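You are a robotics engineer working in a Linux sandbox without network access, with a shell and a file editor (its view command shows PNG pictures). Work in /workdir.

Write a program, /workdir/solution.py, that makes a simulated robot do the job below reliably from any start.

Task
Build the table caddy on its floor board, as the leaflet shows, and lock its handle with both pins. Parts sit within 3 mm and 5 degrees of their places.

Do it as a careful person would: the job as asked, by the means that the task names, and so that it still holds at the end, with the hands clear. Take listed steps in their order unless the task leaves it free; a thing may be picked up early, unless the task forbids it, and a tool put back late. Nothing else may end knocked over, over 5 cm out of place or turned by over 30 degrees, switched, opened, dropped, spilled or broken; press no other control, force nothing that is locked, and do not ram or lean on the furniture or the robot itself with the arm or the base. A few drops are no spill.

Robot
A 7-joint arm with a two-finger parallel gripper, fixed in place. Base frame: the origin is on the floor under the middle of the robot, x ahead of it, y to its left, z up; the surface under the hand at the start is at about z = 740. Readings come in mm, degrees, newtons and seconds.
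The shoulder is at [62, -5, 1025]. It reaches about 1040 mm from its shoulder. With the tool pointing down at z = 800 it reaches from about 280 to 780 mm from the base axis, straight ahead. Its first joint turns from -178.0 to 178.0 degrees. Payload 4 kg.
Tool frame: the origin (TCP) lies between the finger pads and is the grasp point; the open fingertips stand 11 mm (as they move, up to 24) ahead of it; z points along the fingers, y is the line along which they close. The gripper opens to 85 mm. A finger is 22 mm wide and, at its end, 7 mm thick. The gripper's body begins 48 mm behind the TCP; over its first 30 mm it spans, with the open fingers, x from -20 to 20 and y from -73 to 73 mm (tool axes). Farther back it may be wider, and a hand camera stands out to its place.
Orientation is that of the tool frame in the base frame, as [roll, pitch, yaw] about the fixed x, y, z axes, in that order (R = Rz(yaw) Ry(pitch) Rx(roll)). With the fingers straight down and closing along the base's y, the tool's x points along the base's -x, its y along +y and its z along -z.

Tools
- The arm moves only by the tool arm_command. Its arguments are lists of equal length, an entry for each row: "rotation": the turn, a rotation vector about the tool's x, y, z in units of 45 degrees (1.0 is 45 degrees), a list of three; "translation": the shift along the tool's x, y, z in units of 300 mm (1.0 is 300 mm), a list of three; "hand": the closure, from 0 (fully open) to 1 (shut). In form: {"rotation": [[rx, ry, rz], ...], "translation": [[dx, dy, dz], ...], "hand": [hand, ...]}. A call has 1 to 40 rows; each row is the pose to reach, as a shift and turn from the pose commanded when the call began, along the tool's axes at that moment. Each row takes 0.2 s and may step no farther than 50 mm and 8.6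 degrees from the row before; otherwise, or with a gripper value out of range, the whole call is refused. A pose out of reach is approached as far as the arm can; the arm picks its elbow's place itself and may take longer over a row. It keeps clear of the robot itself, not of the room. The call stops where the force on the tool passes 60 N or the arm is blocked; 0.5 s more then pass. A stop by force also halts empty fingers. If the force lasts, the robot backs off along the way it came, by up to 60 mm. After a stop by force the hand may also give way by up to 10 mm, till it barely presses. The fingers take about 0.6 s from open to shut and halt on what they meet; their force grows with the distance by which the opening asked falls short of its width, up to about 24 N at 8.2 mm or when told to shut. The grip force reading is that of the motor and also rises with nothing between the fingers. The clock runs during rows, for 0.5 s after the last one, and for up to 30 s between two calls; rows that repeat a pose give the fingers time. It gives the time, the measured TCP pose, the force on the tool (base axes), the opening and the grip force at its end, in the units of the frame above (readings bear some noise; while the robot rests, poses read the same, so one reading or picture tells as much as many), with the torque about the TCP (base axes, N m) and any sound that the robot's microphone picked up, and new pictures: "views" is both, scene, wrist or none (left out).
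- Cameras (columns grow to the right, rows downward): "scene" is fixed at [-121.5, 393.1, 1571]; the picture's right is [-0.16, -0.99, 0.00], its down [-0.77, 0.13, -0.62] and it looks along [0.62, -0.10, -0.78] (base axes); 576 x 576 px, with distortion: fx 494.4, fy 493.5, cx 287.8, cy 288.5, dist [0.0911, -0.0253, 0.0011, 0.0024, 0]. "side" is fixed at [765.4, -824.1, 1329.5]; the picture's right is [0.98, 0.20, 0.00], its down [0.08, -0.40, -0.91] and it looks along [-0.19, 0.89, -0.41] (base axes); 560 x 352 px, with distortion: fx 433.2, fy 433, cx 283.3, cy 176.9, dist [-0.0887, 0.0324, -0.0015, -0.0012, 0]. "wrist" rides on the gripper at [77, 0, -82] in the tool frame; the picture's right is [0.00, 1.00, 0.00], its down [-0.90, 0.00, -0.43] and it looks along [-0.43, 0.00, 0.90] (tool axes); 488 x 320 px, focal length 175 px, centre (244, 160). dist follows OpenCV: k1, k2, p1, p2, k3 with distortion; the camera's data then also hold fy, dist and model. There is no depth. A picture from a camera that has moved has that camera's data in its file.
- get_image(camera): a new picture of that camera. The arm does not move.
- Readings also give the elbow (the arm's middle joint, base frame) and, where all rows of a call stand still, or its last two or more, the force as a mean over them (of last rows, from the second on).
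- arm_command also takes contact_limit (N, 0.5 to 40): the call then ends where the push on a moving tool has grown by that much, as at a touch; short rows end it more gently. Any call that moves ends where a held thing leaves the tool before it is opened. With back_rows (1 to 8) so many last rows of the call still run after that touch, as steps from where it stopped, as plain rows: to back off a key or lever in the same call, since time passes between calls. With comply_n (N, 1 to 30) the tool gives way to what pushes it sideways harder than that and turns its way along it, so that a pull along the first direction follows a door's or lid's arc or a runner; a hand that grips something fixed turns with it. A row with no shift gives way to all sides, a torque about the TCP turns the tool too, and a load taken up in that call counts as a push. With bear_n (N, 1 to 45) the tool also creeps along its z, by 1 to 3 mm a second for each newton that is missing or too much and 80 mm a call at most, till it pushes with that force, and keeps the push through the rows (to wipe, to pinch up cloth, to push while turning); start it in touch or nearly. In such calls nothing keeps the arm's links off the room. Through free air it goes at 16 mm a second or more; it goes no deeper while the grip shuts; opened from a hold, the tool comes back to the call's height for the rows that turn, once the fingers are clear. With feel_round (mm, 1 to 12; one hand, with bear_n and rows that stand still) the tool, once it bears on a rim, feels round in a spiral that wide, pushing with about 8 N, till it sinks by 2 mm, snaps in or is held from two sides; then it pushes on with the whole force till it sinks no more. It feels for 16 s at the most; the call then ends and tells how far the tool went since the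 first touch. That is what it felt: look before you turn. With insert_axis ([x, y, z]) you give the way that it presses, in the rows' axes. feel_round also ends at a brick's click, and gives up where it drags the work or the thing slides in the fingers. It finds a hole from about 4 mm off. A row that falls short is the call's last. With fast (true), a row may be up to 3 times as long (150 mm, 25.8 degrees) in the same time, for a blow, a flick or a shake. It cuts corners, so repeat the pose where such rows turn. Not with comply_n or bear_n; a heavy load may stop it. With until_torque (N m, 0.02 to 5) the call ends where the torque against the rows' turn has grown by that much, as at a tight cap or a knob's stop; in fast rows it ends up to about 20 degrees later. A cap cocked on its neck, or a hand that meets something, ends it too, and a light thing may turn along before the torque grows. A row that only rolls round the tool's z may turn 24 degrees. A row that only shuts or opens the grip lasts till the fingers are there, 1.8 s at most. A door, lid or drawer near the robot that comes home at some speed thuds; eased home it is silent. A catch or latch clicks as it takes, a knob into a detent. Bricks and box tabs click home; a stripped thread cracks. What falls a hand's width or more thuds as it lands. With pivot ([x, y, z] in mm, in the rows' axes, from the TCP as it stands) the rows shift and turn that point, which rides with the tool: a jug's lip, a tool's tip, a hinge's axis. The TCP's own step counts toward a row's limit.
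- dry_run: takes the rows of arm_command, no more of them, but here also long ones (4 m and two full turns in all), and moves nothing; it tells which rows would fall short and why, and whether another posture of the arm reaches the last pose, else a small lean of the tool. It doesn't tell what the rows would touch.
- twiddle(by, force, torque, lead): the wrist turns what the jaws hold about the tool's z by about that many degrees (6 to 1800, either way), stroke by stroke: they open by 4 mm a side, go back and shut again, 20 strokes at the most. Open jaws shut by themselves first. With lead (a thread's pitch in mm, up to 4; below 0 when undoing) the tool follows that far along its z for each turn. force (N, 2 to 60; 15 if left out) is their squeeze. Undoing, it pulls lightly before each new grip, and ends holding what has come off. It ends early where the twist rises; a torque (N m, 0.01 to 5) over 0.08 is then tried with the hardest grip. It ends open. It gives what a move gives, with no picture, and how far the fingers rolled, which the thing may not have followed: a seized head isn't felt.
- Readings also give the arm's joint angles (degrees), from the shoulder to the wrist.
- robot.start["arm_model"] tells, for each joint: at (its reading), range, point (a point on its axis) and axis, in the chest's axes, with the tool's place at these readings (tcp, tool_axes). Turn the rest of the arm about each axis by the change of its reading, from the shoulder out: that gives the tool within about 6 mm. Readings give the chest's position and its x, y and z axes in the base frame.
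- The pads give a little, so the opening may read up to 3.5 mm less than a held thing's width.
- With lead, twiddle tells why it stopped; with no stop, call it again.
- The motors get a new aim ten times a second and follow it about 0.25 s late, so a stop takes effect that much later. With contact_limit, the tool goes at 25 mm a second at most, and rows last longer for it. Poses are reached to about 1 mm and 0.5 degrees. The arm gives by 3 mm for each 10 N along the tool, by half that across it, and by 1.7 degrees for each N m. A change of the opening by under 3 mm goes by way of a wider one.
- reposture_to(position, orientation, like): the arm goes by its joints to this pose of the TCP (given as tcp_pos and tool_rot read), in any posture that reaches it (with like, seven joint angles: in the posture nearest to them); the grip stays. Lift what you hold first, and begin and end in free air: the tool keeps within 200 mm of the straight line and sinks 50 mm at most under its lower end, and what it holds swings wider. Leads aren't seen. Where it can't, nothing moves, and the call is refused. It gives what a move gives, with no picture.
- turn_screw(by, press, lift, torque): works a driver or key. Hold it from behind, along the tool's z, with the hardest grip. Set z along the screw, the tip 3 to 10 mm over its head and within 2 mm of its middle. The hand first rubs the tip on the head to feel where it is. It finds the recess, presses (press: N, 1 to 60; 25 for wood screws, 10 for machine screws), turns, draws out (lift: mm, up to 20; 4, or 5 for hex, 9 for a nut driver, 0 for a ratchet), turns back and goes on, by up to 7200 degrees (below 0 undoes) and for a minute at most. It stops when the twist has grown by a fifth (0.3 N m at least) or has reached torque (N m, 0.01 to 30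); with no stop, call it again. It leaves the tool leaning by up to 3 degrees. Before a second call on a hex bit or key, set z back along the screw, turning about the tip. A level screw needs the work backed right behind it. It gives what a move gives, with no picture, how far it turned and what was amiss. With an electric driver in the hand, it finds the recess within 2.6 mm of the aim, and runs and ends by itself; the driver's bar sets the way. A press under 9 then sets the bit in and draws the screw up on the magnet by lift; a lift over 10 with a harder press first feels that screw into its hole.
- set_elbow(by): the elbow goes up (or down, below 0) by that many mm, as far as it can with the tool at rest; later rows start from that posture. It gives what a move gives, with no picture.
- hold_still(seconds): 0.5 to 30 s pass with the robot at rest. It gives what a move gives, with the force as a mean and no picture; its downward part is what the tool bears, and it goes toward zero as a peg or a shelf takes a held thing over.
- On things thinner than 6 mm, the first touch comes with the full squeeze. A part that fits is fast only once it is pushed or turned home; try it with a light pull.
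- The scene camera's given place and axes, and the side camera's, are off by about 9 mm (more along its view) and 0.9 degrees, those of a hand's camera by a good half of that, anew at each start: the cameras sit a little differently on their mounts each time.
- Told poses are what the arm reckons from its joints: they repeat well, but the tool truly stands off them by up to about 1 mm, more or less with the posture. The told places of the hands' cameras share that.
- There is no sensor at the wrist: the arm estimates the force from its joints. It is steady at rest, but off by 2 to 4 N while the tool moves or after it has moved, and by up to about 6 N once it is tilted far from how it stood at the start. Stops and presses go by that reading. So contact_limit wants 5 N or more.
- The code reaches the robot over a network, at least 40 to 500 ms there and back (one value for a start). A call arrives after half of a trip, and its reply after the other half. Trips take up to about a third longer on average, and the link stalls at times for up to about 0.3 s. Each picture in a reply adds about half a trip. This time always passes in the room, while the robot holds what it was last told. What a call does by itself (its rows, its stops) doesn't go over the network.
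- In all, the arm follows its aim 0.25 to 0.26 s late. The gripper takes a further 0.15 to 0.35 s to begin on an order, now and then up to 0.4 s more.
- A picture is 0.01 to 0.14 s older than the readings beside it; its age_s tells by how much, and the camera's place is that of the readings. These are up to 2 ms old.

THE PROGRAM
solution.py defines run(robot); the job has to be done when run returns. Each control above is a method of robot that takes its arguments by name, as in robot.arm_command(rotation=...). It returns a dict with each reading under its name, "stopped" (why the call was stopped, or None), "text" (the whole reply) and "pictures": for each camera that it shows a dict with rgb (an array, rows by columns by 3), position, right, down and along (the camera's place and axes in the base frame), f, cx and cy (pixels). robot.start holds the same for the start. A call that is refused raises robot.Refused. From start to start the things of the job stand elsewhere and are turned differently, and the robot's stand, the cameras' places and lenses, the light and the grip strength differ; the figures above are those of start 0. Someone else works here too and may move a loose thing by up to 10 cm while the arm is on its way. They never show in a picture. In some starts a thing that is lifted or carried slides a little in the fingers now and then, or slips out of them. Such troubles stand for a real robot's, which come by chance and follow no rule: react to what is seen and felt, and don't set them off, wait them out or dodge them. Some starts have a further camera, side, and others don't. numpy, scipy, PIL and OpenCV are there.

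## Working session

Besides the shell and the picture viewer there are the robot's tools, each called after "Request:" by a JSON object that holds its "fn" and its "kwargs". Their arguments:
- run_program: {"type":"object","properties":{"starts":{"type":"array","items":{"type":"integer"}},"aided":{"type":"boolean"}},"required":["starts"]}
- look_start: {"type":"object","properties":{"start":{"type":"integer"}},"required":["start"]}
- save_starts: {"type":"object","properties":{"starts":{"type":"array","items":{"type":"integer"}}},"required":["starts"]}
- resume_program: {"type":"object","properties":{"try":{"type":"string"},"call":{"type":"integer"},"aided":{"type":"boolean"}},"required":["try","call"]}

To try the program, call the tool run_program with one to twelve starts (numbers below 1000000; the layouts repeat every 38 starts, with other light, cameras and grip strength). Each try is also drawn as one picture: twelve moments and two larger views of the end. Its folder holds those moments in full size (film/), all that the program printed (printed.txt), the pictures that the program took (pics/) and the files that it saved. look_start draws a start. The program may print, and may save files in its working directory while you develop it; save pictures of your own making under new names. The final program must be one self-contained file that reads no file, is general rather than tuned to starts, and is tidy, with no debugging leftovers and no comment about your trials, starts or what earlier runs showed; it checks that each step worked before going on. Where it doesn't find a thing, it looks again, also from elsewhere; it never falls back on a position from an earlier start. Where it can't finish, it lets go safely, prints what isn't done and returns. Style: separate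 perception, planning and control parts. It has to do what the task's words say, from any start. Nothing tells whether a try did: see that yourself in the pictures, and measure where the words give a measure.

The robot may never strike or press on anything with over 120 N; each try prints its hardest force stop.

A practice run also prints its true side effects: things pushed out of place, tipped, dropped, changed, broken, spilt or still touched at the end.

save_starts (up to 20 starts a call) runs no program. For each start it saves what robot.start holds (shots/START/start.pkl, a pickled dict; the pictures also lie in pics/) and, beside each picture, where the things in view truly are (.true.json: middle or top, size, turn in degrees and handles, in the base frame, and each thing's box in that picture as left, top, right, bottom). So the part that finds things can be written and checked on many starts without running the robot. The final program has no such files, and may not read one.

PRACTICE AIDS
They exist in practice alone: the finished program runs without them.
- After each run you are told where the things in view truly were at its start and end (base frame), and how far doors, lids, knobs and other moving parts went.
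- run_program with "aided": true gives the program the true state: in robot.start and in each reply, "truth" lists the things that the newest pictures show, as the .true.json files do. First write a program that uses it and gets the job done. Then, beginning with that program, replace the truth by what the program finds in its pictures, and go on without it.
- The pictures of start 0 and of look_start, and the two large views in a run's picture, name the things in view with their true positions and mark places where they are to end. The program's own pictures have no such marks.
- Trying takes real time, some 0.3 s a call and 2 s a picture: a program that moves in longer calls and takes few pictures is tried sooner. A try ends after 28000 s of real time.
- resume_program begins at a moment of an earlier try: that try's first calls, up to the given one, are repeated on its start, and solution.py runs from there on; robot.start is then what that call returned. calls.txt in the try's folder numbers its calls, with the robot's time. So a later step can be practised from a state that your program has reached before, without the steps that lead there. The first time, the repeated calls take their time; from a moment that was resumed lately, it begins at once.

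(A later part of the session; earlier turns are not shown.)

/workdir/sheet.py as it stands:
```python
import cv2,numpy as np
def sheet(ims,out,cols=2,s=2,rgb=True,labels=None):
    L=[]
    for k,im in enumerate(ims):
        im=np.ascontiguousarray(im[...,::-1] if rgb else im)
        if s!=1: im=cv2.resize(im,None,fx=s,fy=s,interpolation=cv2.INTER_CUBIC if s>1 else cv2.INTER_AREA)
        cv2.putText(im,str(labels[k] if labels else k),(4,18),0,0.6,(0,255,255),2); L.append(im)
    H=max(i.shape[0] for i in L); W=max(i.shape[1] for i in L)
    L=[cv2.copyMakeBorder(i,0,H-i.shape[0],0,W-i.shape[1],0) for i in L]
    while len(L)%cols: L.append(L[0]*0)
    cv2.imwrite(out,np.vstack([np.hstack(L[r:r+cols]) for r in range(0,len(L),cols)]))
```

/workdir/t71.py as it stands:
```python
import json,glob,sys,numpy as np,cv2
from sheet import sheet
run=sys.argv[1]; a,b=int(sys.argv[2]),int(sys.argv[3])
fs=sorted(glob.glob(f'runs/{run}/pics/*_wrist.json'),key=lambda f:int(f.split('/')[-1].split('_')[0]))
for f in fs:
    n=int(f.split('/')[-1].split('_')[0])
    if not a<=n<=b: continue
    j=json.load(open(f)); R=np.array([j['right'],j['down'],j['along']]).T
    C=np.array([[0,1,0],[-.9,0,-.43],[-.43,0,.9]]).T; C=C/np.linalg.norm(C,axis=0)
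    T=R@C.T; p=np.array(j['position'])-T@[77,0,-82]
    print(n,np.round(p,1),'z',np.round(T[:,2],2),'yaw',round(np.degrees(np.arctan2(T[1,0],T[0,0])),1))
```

```bash
cd /workdir && cat src/d_scene.py
```

```text
Sighting = collections.namedtuple("Sighting", "merit share frame parent")
Hold = collections.namedtuple("Hold", "seen slid unclear")

GROUNDS = (0, 9, 16)    # the table, a parts board and the floor board
ON_TABLE = spread((9, 9, 0.2), (0.03, 0.03, 3))
AT_REST = spread((1.5, 1.5, 0.7), (0.08, 0.08, 0.4))
HELD = spread((0.6, 0.4, 0.8), (0.3, 0.6, 0.3))    # of a held part: y between the pads, z downward
PIN_HELD = spread((0.6, 0.4, 0.25), (0.3, 0.6, 0.3))
EDGE_ON = spread((0.1, 0.4, 0.1), (0.3, 0.05, 0.3))    # where the pictures don't show how it hangs between the pads
THREADED = spread((0.6, 0.4, 0.3), (0.3, 1.0, 0.3))    # of the held bar about a hole that it runs through
SLID = spread((3, 0.4, 6), (0.3, 4, 0.3))
PIN_SLID = spread((0.6, 0.4, 6), (0.3, 0.8, 0.3))  # a pin is too small to show more than how low it hangs
SLIDES = [(0, 0), (12, 0), (12, 8), (12, -8), (22, 0),     # how far a held part may have dropped and swung
          *((5, side * swing) for swing in (16, 28, 42) for side in (1, -1))]
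LEAST_SLIDE = 3.2
MOST_DOUBT = 0.65       # of the sideways place of a held part's lower end
PLAY = {END_BOARD: spread((0.15, 0.15, 0.1), (0.4, 0.1, 0.2)), RAIL: spread((0.3, 0.2, 0.1), (0.5, 0.05, 0.1)),
        DIVIDER: spread((0.3, 0.2, 0.1), (0.5, 0.1, 0.2)), BAR: spread((1.0, 0.3, 0.3), (0.5, 0.1, 0.1)),
        PIN: spread(0.3, 1.0)}                      # of a part in its holder or its seat
DRAGGED = spread((9, 0.7, 0.01), (0.01, 0.01, 0.5))    # of the caddy while the bar is pushed into it
LEANS = (0, 1.6, -1.6, 3.2, -3.2)                   # of both end boards in their slots, when the bar rubs in them
OWN_LEAN = spread(0.01, (0.8, 0.01, 0.01))          # of each of them beyond that


def resting_turns(shape):
    """The ways in which a loose part can lie, apart from turns about the vertical."""
    slat = (X * 90, X * 0, X * 180)
    ways = {END_BOARD: slat[:1], RAIL: slat, DIVIDER: slat, BAR: slat[1:2], PIN: (X * 90, Y * 90)}
    return [turn(way) for way in ways[shape]]


def resting_pose(shape, rotation, ground, spot=(0, 0)):
    """The pose of a shape that is turned so and rests on the ground with its middle over a spot."""
    middle = rotation @ shape.middle
    return pose((spot[0] - middle[0], spot[1] - middle[1], ground - (shape.corners @ rotation[2]).min()), rotation)


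def tipped(local, angle):
    """The pose of a part on a parts board, tipped toward one of its faces."""
    foot = np.append(local[:2, 3], 8)
    return pose(foot, turn(np.cross(Z, local[:3, 1]) * angle)) @ pose(-foot) @ local


def racked(part, lean):
    """A part's place in the caddy when the end boards lean in their slots and take the slats along."""
    foot = np.array([part.anchor[0, 3], 0, -TENON / 2])
    leaning = pose(foot, turn(Y * lean)) @ pose(-foot) @ part.anchor
    return leaning if part.shape is END_BOARD else pose(leaning[:3, 3], part.anchor[:3, :3])


def tipped_bar(x):
    """The pose in which the bar hangs in the end boards with its middle at this place along the floor board."""
    hole = np.array([np.sign(x) * SLOT_X, 0, HOLE_Z])
    droop = 5 * np.sign(x - hole[0]) if abs(x) > 35 and abs(x - hole[0]) > 8 else 0
    return pose(hole, turn(Y * droop)) @ pose((x - hole[0]) * X)


def flipped_poses(shape, frame):
    """A pose turned about the shape's long axis or end for end, through its middle."""
    turns = [shape.long_axis * angle for angle in (90, 180, 25, -25)] + [Y * 180] * (shape in (END_BOARD, PIN))
    return [frame @ pose(shape.middle, turn(vector)) @ pose(-shape.middle) for vector in turns]


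def is_level(frame):
    return np.abs(frame[2, :3]).max() > 0.9998


def loose_play(frame):
    """The spread of a loose part's pose; a level one stays level."""
    upright = np.abs(frame[2, :3]) > 0.9
    return spread(np.where(upright, 0.3, 1.5), np.where(upright, 2.0, 0.15)) if is_level(frame) else spread(1.5, 1.0)


def lying_poses(shape):
    """Poses of a part that lies on the table or on one of the boards."""
    return [resting_pose(shape, rotation, TABLE_Z + ground) for rotation in resting_turns(shape) for ground in GROUNDS]


class Scene:
    """What is known of the things on the table and of the cameras."""

    def __init__(self, start, hand):
        self.hand = hand
        self.grip = Body("grip", None, parent=self.hand)      # takes up whatever a held part has slid
        self.floor = Body("floor board", FLOOR)
        self.leaflet = Body("leaflet", LEAFLET)
        self.bar = Body("handle bar", BAR)
        self.kits = {name: Body(name, shape) for name, shape in KITS.items()}
        self.parts = {name: Body(name, shape, local, self.kits[kit]) for name, (shape, kit, local) in PARTS.items()}
        self.parts[self.bar.name] = self.bar
        self.placed = set()
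        self.empty_spots = []       # where the fingers have closed on nothing
        self.mounts = {name: Body(name, None) for name in start["pictures"]}
        self.usual = {}

    def things(self):
        bodies = [self.floor, self.leaflet, *self.kits.values(), *self.parts.values()]
        return [body for body in bodies if body.lineage()[-1] in self.placed or self.hand in body.lineage()]

    def family(self, head):
        return [head] + [part for part in self.parts.values() if head in part.lineage()[1:]]

    def in_hand(self, part):
        return inverse(self.hand.pose) @ part.pose

    def view(self, name, picture, robot_boxes):
        view = View(name, picture, self.mounts[name], robot_boxes)
        self.usual.setdefault(name, usual_colour(view))
        return view

    def support(self, views, bodies):
        return edge_support(views, bodies, self.things())

    def confirmed(self, views, bodies, share=0.6):
        """Whether the pictures together show these bodies where they are thought to be, or one of them clearly does."""
        shares, tried = np.transpose([self.support([view], bodies) for view in views])
        return shares @ tried >= share * tried.sum() >= share * 12 or np.any((shares > 0.88) & (tried >= 40))

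    def fit(self, views, tracked, freedom, search=False):
        """Fits some bodies; the fixed cameras give a little, as the arm's told pose is a little off."""
        slack = {view.slack: spread(0.15, 0.03) if view.name == "wrist" else spread(1.0, 0.04) for view in views}
        return fit_edges(views, tracked, self.things(), {**slack, **freedom}, search)

    def half_threaded(self):
        """Whether the handle bar hangs in just one end board."""
        return self.bar.parent is self.floor and abs(self.bar.local[0, 3]) > 25

    def play(self, part):
        """The spread of a part's pose in its holder or seat. A half threaded bar can pivot about its hole."""
        if part is self.bar and self.half_threaded():
            sway = 0.5 + abs(abs(part.local[0, 3]) - SLOT_X) / 30
            return spread((3, sway, sway), (0.7, 2, 2))
        return PLAY[part.shape]

    def read_lean(self, views, freedom):
        """Searches for the caddy at each lean of its end boards and keeps the one that the pictures show best."""
        things, start, outcomes = self.things(), self.floor.local, []
        caddy = [body for body in self.family(self.floor) if self.bar not in body.lineage()]
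        for lean in LEANS:
            self.floor.local = start
            for part in caddy[1:]:
                part.local = racked(part, lean)
            fit_edges(views, caddy, things, {self.floor: freedom}, search=True, reaches=(1.5,))
            outcomes.append((self.support(views, caddy)[0] - 0.005 * abs(lean), [body.local for body in caddy]))
        for body, local in zip(caddy, max(outcomes, key=lambda outcome: outcome[0])[1]):
            body.local = local
        for board in (part for part in caddy if part.shape is END_BOARD):
            search_edges(views, [board], things, {board: OWN_LEAN})

    def follow_up(self, body, views, bar_shifted=False, dragged=False):
        """Corrects the pose of a thing at rest, and of what it sits in. Returns whether it is there."""
        root, things, bar = body.lineage()[-1], self.things(), self.bar
        family = self.family(root)
        saved = [member.local for member in family]
        for looseness in (1, 4):
            for member in family[1:]:
                member.local = member.anchor
            own = AT_REST * looseness
            if root in self.parts.values():
                own = loose_play(root.pose) if root.shape is PIN and looseness == 1 else spread(1.5, 1.0) * looseness
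            if root is self.floor and (bar.parent is self.grip or self.half_threaded()):
                self.read_lean(views, DRAGGED if dragged and looseness == 1 else own)
            elif looseness > 1:
                search_edges(views, family, things, {root: own})
            if bar in family[1:] and (bar_shifted or self.half_threaded()):
                search_edges(views, [bar], things, {bar: self.play(bar) + 2 * np.eye(6)[0]})
            freedom = {root: own, **{member: self.play(member) for member in family[1:]}}
            self.fit(views, family, freedom)
            if bar in family[1:] and self.family(bar) == [bar] and self.read_bar_shift(views):
                self.fit(views, family, freedom)
            covered = len(self.family(body)) > 1 and self.support(views, [body])[1] < 12    # what sits in it will do
            if (covered or self.confirmed(views, [body], 0.7)) and self.confirmed(views, family, 0.72):
                if bar in family[1:]:
                    bar.anchor = shifted(bar.anchor, (bar.local - bar.anchor)[0, 3] * X)
                elif root is self.floor and len(self.bearings()):      # boards that the bar lifts raise the fit
                    root.put(shifted(root.pose, (saved[0] - root.pose)[2, 3] * Z))
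                return True
            for member, local in zip(family, saved):
                member.local = local
        return False

    def follow_drag(self, views):
        """Corrects the pose of the caddy that the bar may have taken along. Returns how far it has gone."""
        before = self.floor.pose
        return gap(before, self.floor.pose)[0] if self.follow_up(self.floor, views, dragged=True) else np.inf

    def hang(self, part, drop=0.0, swing=0.0, pivot=None):
        """Puts a held part back at its anchor in the hand, or so much lower and swung.

        The grip's z points downward, and its origin is the TCP unless another pivot is given.
        """
        down = -self.hand.pose[2, :3]
        origin = (0, 0, 0) if pivot is None else apply(inverse(self.hand.pose), pivot)
        self.grip.local = pose(origin, turn(Y * np.degrees(np.arctan2(down[0], down[2]))))
        part.parent = self.grip
        part.local = pose(drop * Z, turn(Y * swing)) @ inverse(self.grip.local) @ part.anchor

    def bearings(self):
        """The middles of those holes in the end boards that the bar runs through."""
        holes = apply(self.floor.pose, [(x, 0, HOLE_Z) for x in (-SLOT_X, SLOT_X)])
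        along, across, up = apply(inverse(self.bar.pose), holes).T
        return holes[(np.abs(along) < 118) & (np.hypot(across, up) < 6)]

    def follow_hold(self, part, views, refine=True):
        """Corrects where a part sits in the fingers.

        Tells whether it is seen there, whether it has slid, and whether the pictures leave its swing unclear.
        """
        bearings = self.bearings() if part is self.bar else []
        if len(bearings):
            self.hang(part, pivot=bearings.mean(0))
            self.fit(views, [part], {self.grip: THREADED / len(bearings) ** 2})
            return Hold(self.confirmed(views, [part], 0.5), False, False)
        best, change, doubt, before = 0.0, np.eye(4), 0.0, (self.grip.local, part.local)
        length = self.hand.pose[2, 3] - apply(part.pose, part.shape.corners)[:, 2].min()
        for drop, swing in SLIDES[:1 if part.shape is PIN else None]:
            self.hang(part, drop, swing)
            left = self.fit(views, [part], {self.grip: PIN_SLID if part.shape is PIN else SLID}, search=True)
            shares, tried = np.transpose([self.support([view], [part]) for view in views])
            weights = np.minimum(tried, 30)
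            merit = shares @ weights / max(weights.sum(), 12) - 0.06 * bool(drop or swing)
            if merit > max(best, 0.5):
                best, change = merit, in_pad_plane(self.in_hand(part) @ inverse(part.anchor))
                doubt = np.radians(left[self.grip][4]) * length
            if best > 0.84:
                break
        corners, unclear = apply(part.anchor, part.shape.corners), doubt > MOST_DOUBT and part.shape is not PIN
        slid = np.linalg.norm(apply(change, corners) - corners, axis=1).max() > LEAST_SLIDE + 4 * doubt * unclear
        if slid:
            part.anchor = change @ part.anchor
        if slid or refine:
            self.hang(part)
            self.fit(views, [part], {self.grip: PIN_HELD if part.shape is PIN else EDGE_ON if unclear else HELD})
        else:
            self.grip.local, part.local = before
        return Hold(best > 0, slid, unclear)

    def seats(self, shape):
        """The leaflet's places for a shape, as (parent, pose in it)."""
        return [(self.bar if shape is PIN else self.floor, local) for local in SEATS[shape]]

    def holders(self, shape, leaning=False):
        """The places on the parts boards that hold a shape upright, as (parent, pose in it, depth).

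        A slat also stands on end in any slot that takes it. With `leaning`, the ways to lean there are listed too.
        """
        places = [(kit, local, HOLDER_DEPTH[shape], 6 * (shape is END_BOARD))
                  for own, kit, local in PARTS.values() if own is shape]
        if shape in (RAIL, DIVIDER):
            places += [(kit, foot @ pose(shape.high[0] * Z, turn(Y * angle)), depth, lean)
                       for kit, foot, depth, lean in STANDS for angle in (90, -90)]
        return [(self.kits[kit], tipped(local, angle), depth) for kit, local, depth, lean in places
                for angle in {0, lean * leaning, -lean * leaning}]

    def vacant(self, frame, part):
        """Whether no other part stands where this one would be."""
        others = Boxes.join(other.boxes() for other in self.things()
                            if other is not part and other in self.parts.values())
        return part.shape.boxes.grown(-1.5).moved(frame).clearance(others) > 0

    def find(self, body, views, centre, radius):
        """Searches the pictures for a thing and whatever sits in it. Returns whether it was found."""
        before, family, is_part = body.pose, self.family(body), body in self.parts.values()
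        body.put(before)
        self.placed.discard(body)
        masks = {view: edge_mask(view, self.things()) for view in views}
        evidence = Evidence(views, self.things(), body.shape, self.usual) if is_part else None

        def tried_out(colour, frame, parent=None):
            body.put(frame)
            everything = self.things() + family
            freedom = ON_TABLE if not is_part else spread(2, 3) if parent else spread(5, 4)
            fit_edges(views, family, everything, {body: freedom}, search=True, reaches=(2.5, 1.5))
            shares, tried = np.transpose([edge_support([view], family, everything, masks) for view in views])
            share, sunk = shares @ tried / max(tried.sum(), 1), self.sunk(body) if is_part else 0
            sound = share > (0.7 if parent else 0.55) and tried.sum() >= 20
            if is_part:
                colour = evidence.covered(body.middle()[None], body.pose[None, :3, :3])[0]
                witnesses = {view if view.name == "wrist" else view.name
                             for view, count in zip(views, shares * tried) if count > 8}
                sound = (sound and len(witnesses) > 1 and colour > -0.1 and sunk < 20 * (share - 0.5)
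                         and self.borne(body))
            misses = sum(np.linalg.norm(spot - body.middle()) < 20 for spot in self.empty_spots)
            merit = share + 0.3 * colour + 0.04 * bool(parent) - 0.01 * sunk - 0.12 * misses - (not sound)
            return Sighting(merit, share * sound, body.pose, parent)

        def best_of(sightings):
            return sorted(sightings, key=lambda sighting: -sighting.merit)[:3]

        seeds = lying_poses(body.shape) if is_part else [flat(0, 0, TABLE_Z - body.shape.low[2])]
        guesses = self.by_colour(body, views, seeds, centre, radius)
        guesses += [(0, *place) for place in (self.landings(body, before) if is_part else [])]
        best = best_of(tried_out(*guess) for guess in guesses)
        if is_part and (body.shape is PIN or not best or best[0].share < 0.9):
            best = best_of(best + [tried_out(0, frame) for frame in search_poses(evidence, centre, radius, 14)])
            for sighting in [sighting for sighting in best if sighting.parent is None]:
                best += [tried_out(0, frame) for frame in flipped_poses(body.shape, sighting.frame)]
        best = [sighting for sighting in best_of(best) if sighting.merit > 0.55]
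        body.put(*((best[0].frame, best[0].parent) if best else (before,)))
        if best:
            self.placed.add(body)
            if body is self.bar and not body.parent:
                self.read_bar_roll(views)
            if body.shape is PIN and not body.parent:
                self.level(body, views)
        return bool(best)

    def level(self, part, views):
        """Sets a small part square on the table or a board, if the pictures allow that."""
        free, share = part.pose, self.support(views, [part])[0]
        upright = np.abs(free[2, :3]).argmax()
        up = free[:3, upright] * np.sign(free[2, upright])
        rotation = turn(np.degrees(np.cross(up, Z))) @ free[:3, :3]
        frame = min((resting_pose(part.shape, rotation, TABLE_Z + ground + 0.3, part.middle()) for ground in GROUNDS),
                    key=lambda frame: gap(frame, free)[0])
        if up[2] > 0.97 and gap(frame, free)[0] < 5:
            part.put(frame)
            self.fit(views, [part], {part: loose_play(frame)})
            part.put(part.pose if self.support(views, [part])[0] > share - 0.1 else free)

    def review(self, views):
        """Looks for what a falling part may have knocked aside. What shows nowhere else is taken to be covered up."""
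        for body in self.things():
            share, tried = self.support(views, [body])
            if share < 0.62 and tried > 40 and body is not self.leaflet and self.hand not in body.lineage():
                if not self.follow_up(body, views):
                    state = body.local, body.anchor, body.parent
                    if not self.find(body, views, body.middle(), 160):
                        body.local, body.anchor, body.parent = state
                        self.placed.add(body)

    def landings(self, part, before):
        """Where a lost part may sit, as (pose, parent): in a holder, in a seat, or straight under where it was."""
        sockets = [place[:2] for place in self.holders(part.shape, leaning=True)
                   if np.linalg.norm((place[0].pose @ place[1] - before)[:2, 3]) < 120]
        sockets += self.seats(part.shape)
        if part is self.bar and np.linalg.norm((inverse(self.floor.pose) @ before)[1:3, 3] - (0, HOLE_Z)) < 25:
            sockets += [(self.floor, tipped_bar(x)) for x in range(-200, 201, 16)]
        places = [(parent.pose @ local, parent) for parent, local in sockets
                  if parent in self.things() and (part is self.bar or self.vacant(parent.pose @ local, part))]
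        others = Boxes.join([TABLE] + [thing.boxes() for thing in self.things()])
        falls = (shifted(before, -drop * Z) for drop in range(0, 500, 3))
        fallen = next((frame for frame in falls if part.shape.boxes.moved(frame).clearance(others) < 1), before)
        return places + [(fallen, None)]

    def sunk(self, part):
        """How deep a part seems to be in the table or in another thing."""
        others = Boxes.join([TABLE] + [thing.boxes() for thing in self.things() if part not in thing.lineage()])
        return max(0.0, -part.boxes().clearance(others))

    def borne(self, part):
        """Whether a part is over the table, and on it or on a thing that can bear it."""
        others = [thing.boxes() for thing in self.things() if thing is not self.leaflet and part not in thing.lineage()]
        place = apply(inverse(self.leaflet.pose), part.middle()[None])
        over_table = self.leaflet not in self.placed or TABLE_TOP.distance_to(place * (1, 1, 0))[0] < 30
        return over_table and part.boxes().clearance(Boxes.join([TABLE] + others)) < 12

    def by_colour(self, body, views, seeds, centre, radius):
        """The likeliest places where a thing lies in one of the seed poses, as (how well the colours fit, pose)."""
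        members = [(member.shape, inverse(body.pose) @ member.pose) for member in self.family(body)
                   if member.shape.wood != "board" and (member is body or member.shape is not PIN)]
        covers = Boxes.join(thing.boxes() for thing in self.things()
                            if thing.shape.wood != "board" and (thing is not self.floor or body.shape.wood == "orange"))
        headings = bearing(centre) + np.array([-160, -20]) if body is self.leaflet else (0, 360)    # it faces the robot
        proposals = [proposal for seed in seeds if members
                     for proposal in propose(views, self.usual, members, seed, centre, radius, covers, 6, headings)]
        chosen = []
        for colour, frame in sorted(proposals, key=lambda proposal: -proposal[0]):
            alike = [np.linalg.norm(apply(frame, body.shape.middle) - apply(other, body.shape.middle)) < 25
                     for _, other in chosen]
            if colour > 0.25 and sum(alike) < 5:
                chosen.append((colour, frame))
        return chosen[:10]

    def locate(self, body, views, centre, radius):
        """Confirms a thing where it was, else finds it or what it sits in elsewhere. Returns whether it is known."""
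        root = body.lineage()[-1]
        if root in self.placed and self.follow_up(body, views, bar_shifted=True):
            return True
        if root is not body and not (root in self.placed and self.follow_up(root, views)):
            return self.find(root, views, centre, radius) and self.follow_up(body, views)
        return self.find(body, views, centre, radius)

    def hole_darkness(self, views, axis, shifts):
        """How dark the bar is where pin holes along an axis would be, for each of some shifts along its length.

        Returns the darkness and the sharpness of each sight of a hole, the latter 0 where it is hidden.
        """
        solids, sights = solids_of(thing for thing in self.things() if thing is not self.bar), []
        for view, end, side in itertools.product(views, (-1, 1), (-1, 1)):
            ring = np.array([0 * X, end * 8 * X, -end * 8 * X, 5.8 * np.cross(X, axis), -5.8 * np.cross(X, axis)])
            spots = apply(self.bar.pose, np.outer(end * PIN_X + shifts, X)[:, None] + ring + side * 8.1 * axis)
            sight = view.pose[:3, 3] - spots[len(shifts) // 2, 0]
            sharpness = view.focal[0] * (side * self.bar.pose[:3, :3] @ axis) @ sight / (sight @ sight)
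            if sharpness > 0.1:
                seen = view.sees(spots.reshape(-1, 3), solids).reshape(len(shifts), -1)
                seen[:, 3:] &= sharpness > 0.4
                level = np.log(lookup(view.image, view.project(spots)[0]).mean(2) + 4)
                telling = seen[:, 0] & seen[:, 1] & (seen.sum(1) > 2)
                darkness = np.where(seen, level, np.inf)[:, 1:].min(1) - level[:, 0]
                sights.append((np.where(telling, darkness, 0), telling * sharpness))
        return np.reshape(sights, (-1, 2, len(shifts))).transpose(1, 0, 2)

    def read_bar_roll(self, views):
        """Turns the model of the bar by a quarter if its holes show in the other pair of faces."""
        means = []
        for axis in (Z, Y):
            darkness, sharpness = self.hole_darkness(views, axis, np.zeros(1))
            means.append(np.average(darkness, weights=sharpness ** 2) if sharpness.any() else 0.15)
        if means[1] > means[0]:
            self.bar.put(self.bar.pose @ pose(rotation=turn(X * 90)), self.bar.parent)

    def read_bar_shift(self, views):
        """Moves the model of the bar along its length, if its ends and holes clearly show elsewhere.

        Returns whether they do.
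        """
        bar, local, shifts, outlines = self.bar, self.bar.local, np.arange(-44.0, 45.0), []
        darkness = np.convolve(self.hole_darkness(views, Z, shifts)[0].clip(0, 0.8).sum(0), np.ones(5) / 5, "same")
        for shift in shifts[::2]:
            bar.local = local @ pose(shift * X)
            share, tried = self.support(views, [bar])
            outlines.append((share - 0.75) * tried)
        merits = np.interp(shifts, shifts[::2], outlines) + 8 * np.minimum(darkness, 1)
        elsewhere = merits.max() > merits[np.abs(shifts) < 2.5].max() + 4
        bar.local = local @ pose(elsewhere * shifts[merits.argmax()] * X)
        return elsewhere

    def mount_spread(self, name):
        return spread(5, 0.6) if name == "wrist" else spread(12, 1.0)

    def floor_guesses(self, views, centre, radius):
        """Poses at which the colours suggest the floor board, well apart from each other and the likeliest first."""
        seed, guesses = flat(0, 0, TABLE_Z - FLOOR.low[2]), []
        for _, frame in propose(views, self.usual, [(FLOOR, np.eye(4))], seed, centre, radius, Boxes.join([]), 40):
            if all(gap(frame, other)[0] > 80 for other in guesses):
                guesses.append(frame)
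        return guesses[:4]

    def align_cameras(self, views, around):
        """A first correction of each camera's place, from the floor board. Returns whether the board was found.

        If it was not, it is left at its likeliest place.
        """
        wrist_views, wrist = [view for view in views if view.name == "wrist"], self.mounts["wrist"]
        floor, misses = [self.floor], []
        for guess in self.floor_guesses(views, around, 450):
            self.floor.put(self.floor_guesses(wrist_views, guess[:3, 3], 60)[0])
            fit_edges(wrist_views, floor, floor, {self.floor: ON_TABLE, wrist: self.mount_spread("wrist")}, True)
            shares = [edge_support([view], floor, floor)[0] for view in wrist_views]
            if min(shares) > 0.7:
                break
            misses.append((sum(shares), self.floor.pose))
            wrist.local = np.eye(4)
        else:
            self.floor.put(max(misses, key=lambda miss: miss[0])[1])
            return False
        self.placed.add(self.floor)
        for name, mount in self.mounts.items():
            own = [view for view in views if view.name == name]
            if mount is not wrist and own:
                fit_edges(own, floor, floor, {mount: self.mount_spread(name)}, True)
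        return True

    def calibrate(self, views):
        """Fits all that was found and the cameras' mounts to all these pictures together."""
        things = self.things()
        for name, mount in self.mounts.items():
            own = [view for view in views if view.name == name]
            if name != "wrist" and own:
                fit_edges(own, things, things, {mount: self.mount_spread(name) / 2}, True)
        freedom = {body: spread(3, 2) if body is self.bar else ON_TABLE for body in things if body.parent is None}
        freedom.update({mount: self.mount_spread(name) for name, mount in self.mounts.items()})
        freedom.update({view.slack: spread(0.35, 0.04) for view in views if view.name == "wrist"})
        fit_edges(views, things, things, freedom, reaches=(4, 2.5, 1.5, 1.3))
```

```bash
cd /workdir && python - <<'E'
import cv2
from sheet import sheet
ns=[226,238]
sheet([cv2.imread(f'runs/039_start604/pics/{n}_wrist.png') for n in ns],'v/a604.png',cols=2,s=1.8,rgb=False,labels=ns)
E
```

```text
(no output)
```

View /workdir/v/a604.png

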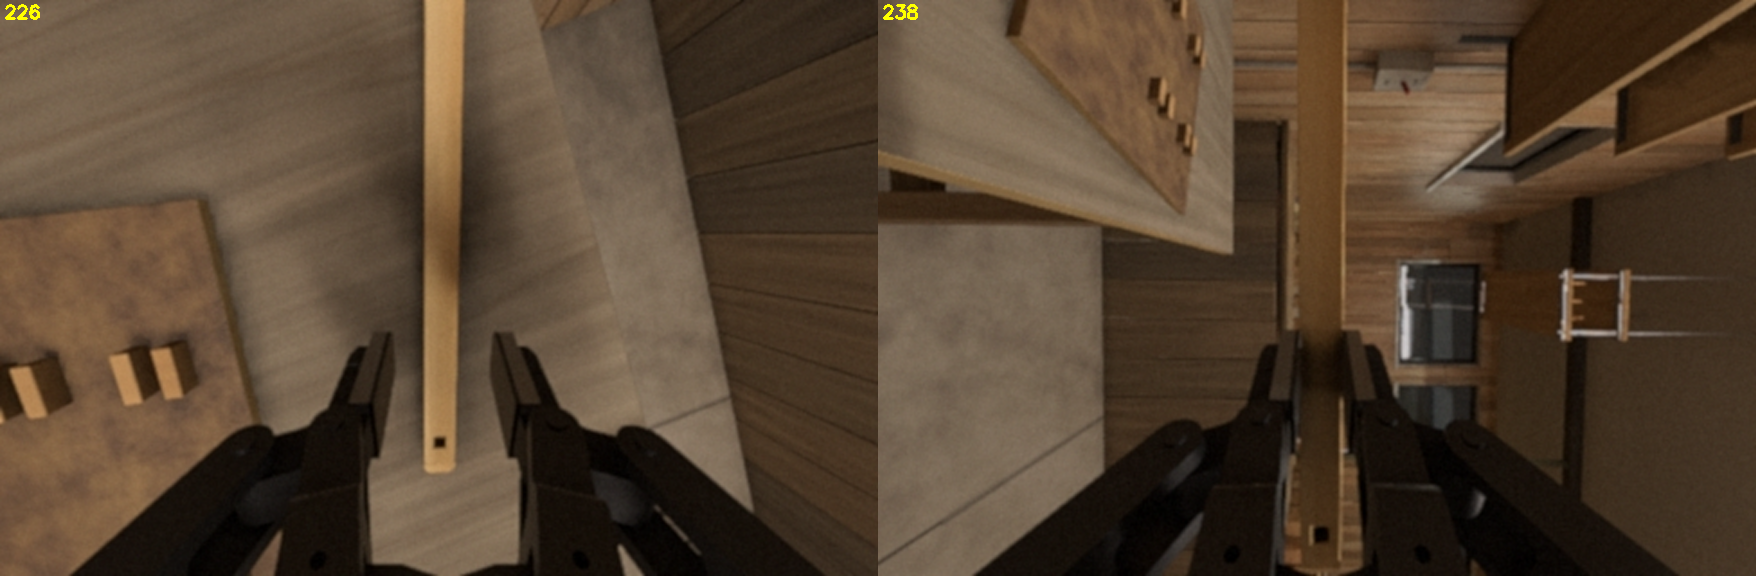

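```bash
cd /workdir && python t71.py 039_start607 100 560 | awk '{printf "%s %s %s %s %s | ", $1,$2,$3,$4,$NF; if (NR%3==0) print ""}' | sed 's/\[ */[/g' | cut -c1-200
```

```text
108 [453.2 328.8 956.5] -32.2 | 114 [676.3 228.5 823.7] 45.2 | 126 [434.9 428.4 906. 57.5 | 
130 [434.8 429.1 853.7] 57.6 | 144 [435.4 428.6 854.5] 57.7 | 149 [635. 268.4 823.6] 45.3 | 
165 [505.8 390.4 101.1 | 170 [506.6 391.1 -168.6 | 174 [544. 363.6 898.9] 156.9 | 
178 [545. 362.9 899.6] 56.6 | 182 [545.2 362.8 899.2] -43.2 | 188 [481.6 423.3 -14.9 | 
193 [532.6 354.2 -23.0 | 199 [532.4 354.2 -113.3 | 203 [544.1 363.8 903.5] -83.1 | 
207 [544.1 363.2 903.4] 16.8 | 211 [544.4 363.1 902.9] 116.9 | 217 [625.4 164.1 76.3 | 
222 [625.7 164.1 165.7 | 226 [683.2 179.6 895.6] 136.6 | 230 [682.9 180.1 896.4] 35.9 | 
234 [682.9 180.9 896.3] -63.8 | 240 [481.7 423.4 -15.1 | 245 [532.1 353.9 -23.0 | 
250 [532.2 354.5 -113.5 | 254 [544.3 363.6 903.8] -83.1 | 258 [544.3 362.9 902.8] 16.9 | 
263 [544.6 364.1 902.5] 116.9 | 268 [626. 164.3 76.3 | 273 [626.2 164.3 165.7 | 
277 [682.8 180.7 896.8] 136.4 | 281 [682.9 179.5 895.6] 36.3 | 285 [682.4 181.3 896.1] -63.9 | 
291 [482.6 423.5 -15.2 | 296 [532.6 354. -23.0 | 301 [532.9 354.2 -113.4 | 
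305 [543.5 363.8 903.2] -83.1 | 309 [544.4 363.8 902.5] 16.9 | 313 [543.5 363.1 903. 116.8 | 
318 [627. 164.1 76.2 | 323 [626.2 164. 166.0 | 327 [682.5 180.3 896.6] 136.3 | 
331 [683.3 179.8 895.9] 36.1 | 335 [683.3 180.2 896.8] -63.7 | 341 [482.8 423.3 -15.5 | 
346 [532.3 355.3 -22.8 | 351 [532.9 354.1 -113.2 | 355 [543.2 363.4 902.7] -83.2 | 
359 [543.9 364.2 903.1] 17.0 | 363 [544.6 363.2 902.3] 116.6 | 368 [626.1 164.1 76.5 | 
373 [626.3 163.3 165.9 | 377 [681.9 179.5 895.4] 136.1 | 381 [683.9 180.3 896.2] 36.2 | 
385 [683.4 180.2 896. -64.0 | 390 [481.2 423.8 -15.1 | 395 [532.2 354.2 -23.0 | 
400 [532.4 354.2 -113.3 | 404 [543. 363.5 903.4] -83.1 | 408 [544. 363. 903.1] 16.9 | 
412 [544.2 363.7 902.5] 116.8 | 417 [626.1 163.7 76.3 | 423 [626.1 163.9 165.9 | 
427 [683. 180.8 896.4] 136.1 | 431 [683.7 180.1 895.9] 36.3 | 435 [682.6 179.7 896.5] -63.9 | 
440 [482.6 423.4 -15.0 | 445 [532.9 354.1 -23.3 | 450 [532.5 354.7 -113.1 | 
454 [544.6 362.2 900.8] -83.4 | 458 [545. 363. 900.5] 17.0 | 462 [544. 363. 900.1] 116.8 | 
467 [625.1 164.5 76.0 | 472 [625.8 164.4 166.3 | 476 [682.8 180.2 895.8] 136.0 | 
480 [683.4 180.6 896.2] 36.4 | 484 [683.8 179.9 895.9] -63.9 | 489 [482.1 423.6 -15.2 | 
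494 [532.8 354.1 -23.0 | 499 [532. 355.1 -113.5 | 503 [544. 363.7 903.4] -83.1 | 
507 [544. 363.2 903.5] 16.6 | 511 [544.3 363. 903.1] 116.9 | 516 [626.1 163.4 76.4 | 
521 [626.4 164.3 165.9 | 525 [683.1 179. 895.9] 136.4 | 529 [682.5 180.9 896.4] 36.0 | 
533 [683.3 180.2 895.3] -64.1 | 538 [481.8 422.3 -15.1 | 543 [532.4 354.8 -22.8 | 
548 [532.5 353.6 -113.2 | 552 [544.2 362.6 902.7] -83.4 | 556 [543.5 363.8 902.7] 16.7 | 
560 [543.9 363.3 902.9] 117.2 | 
```

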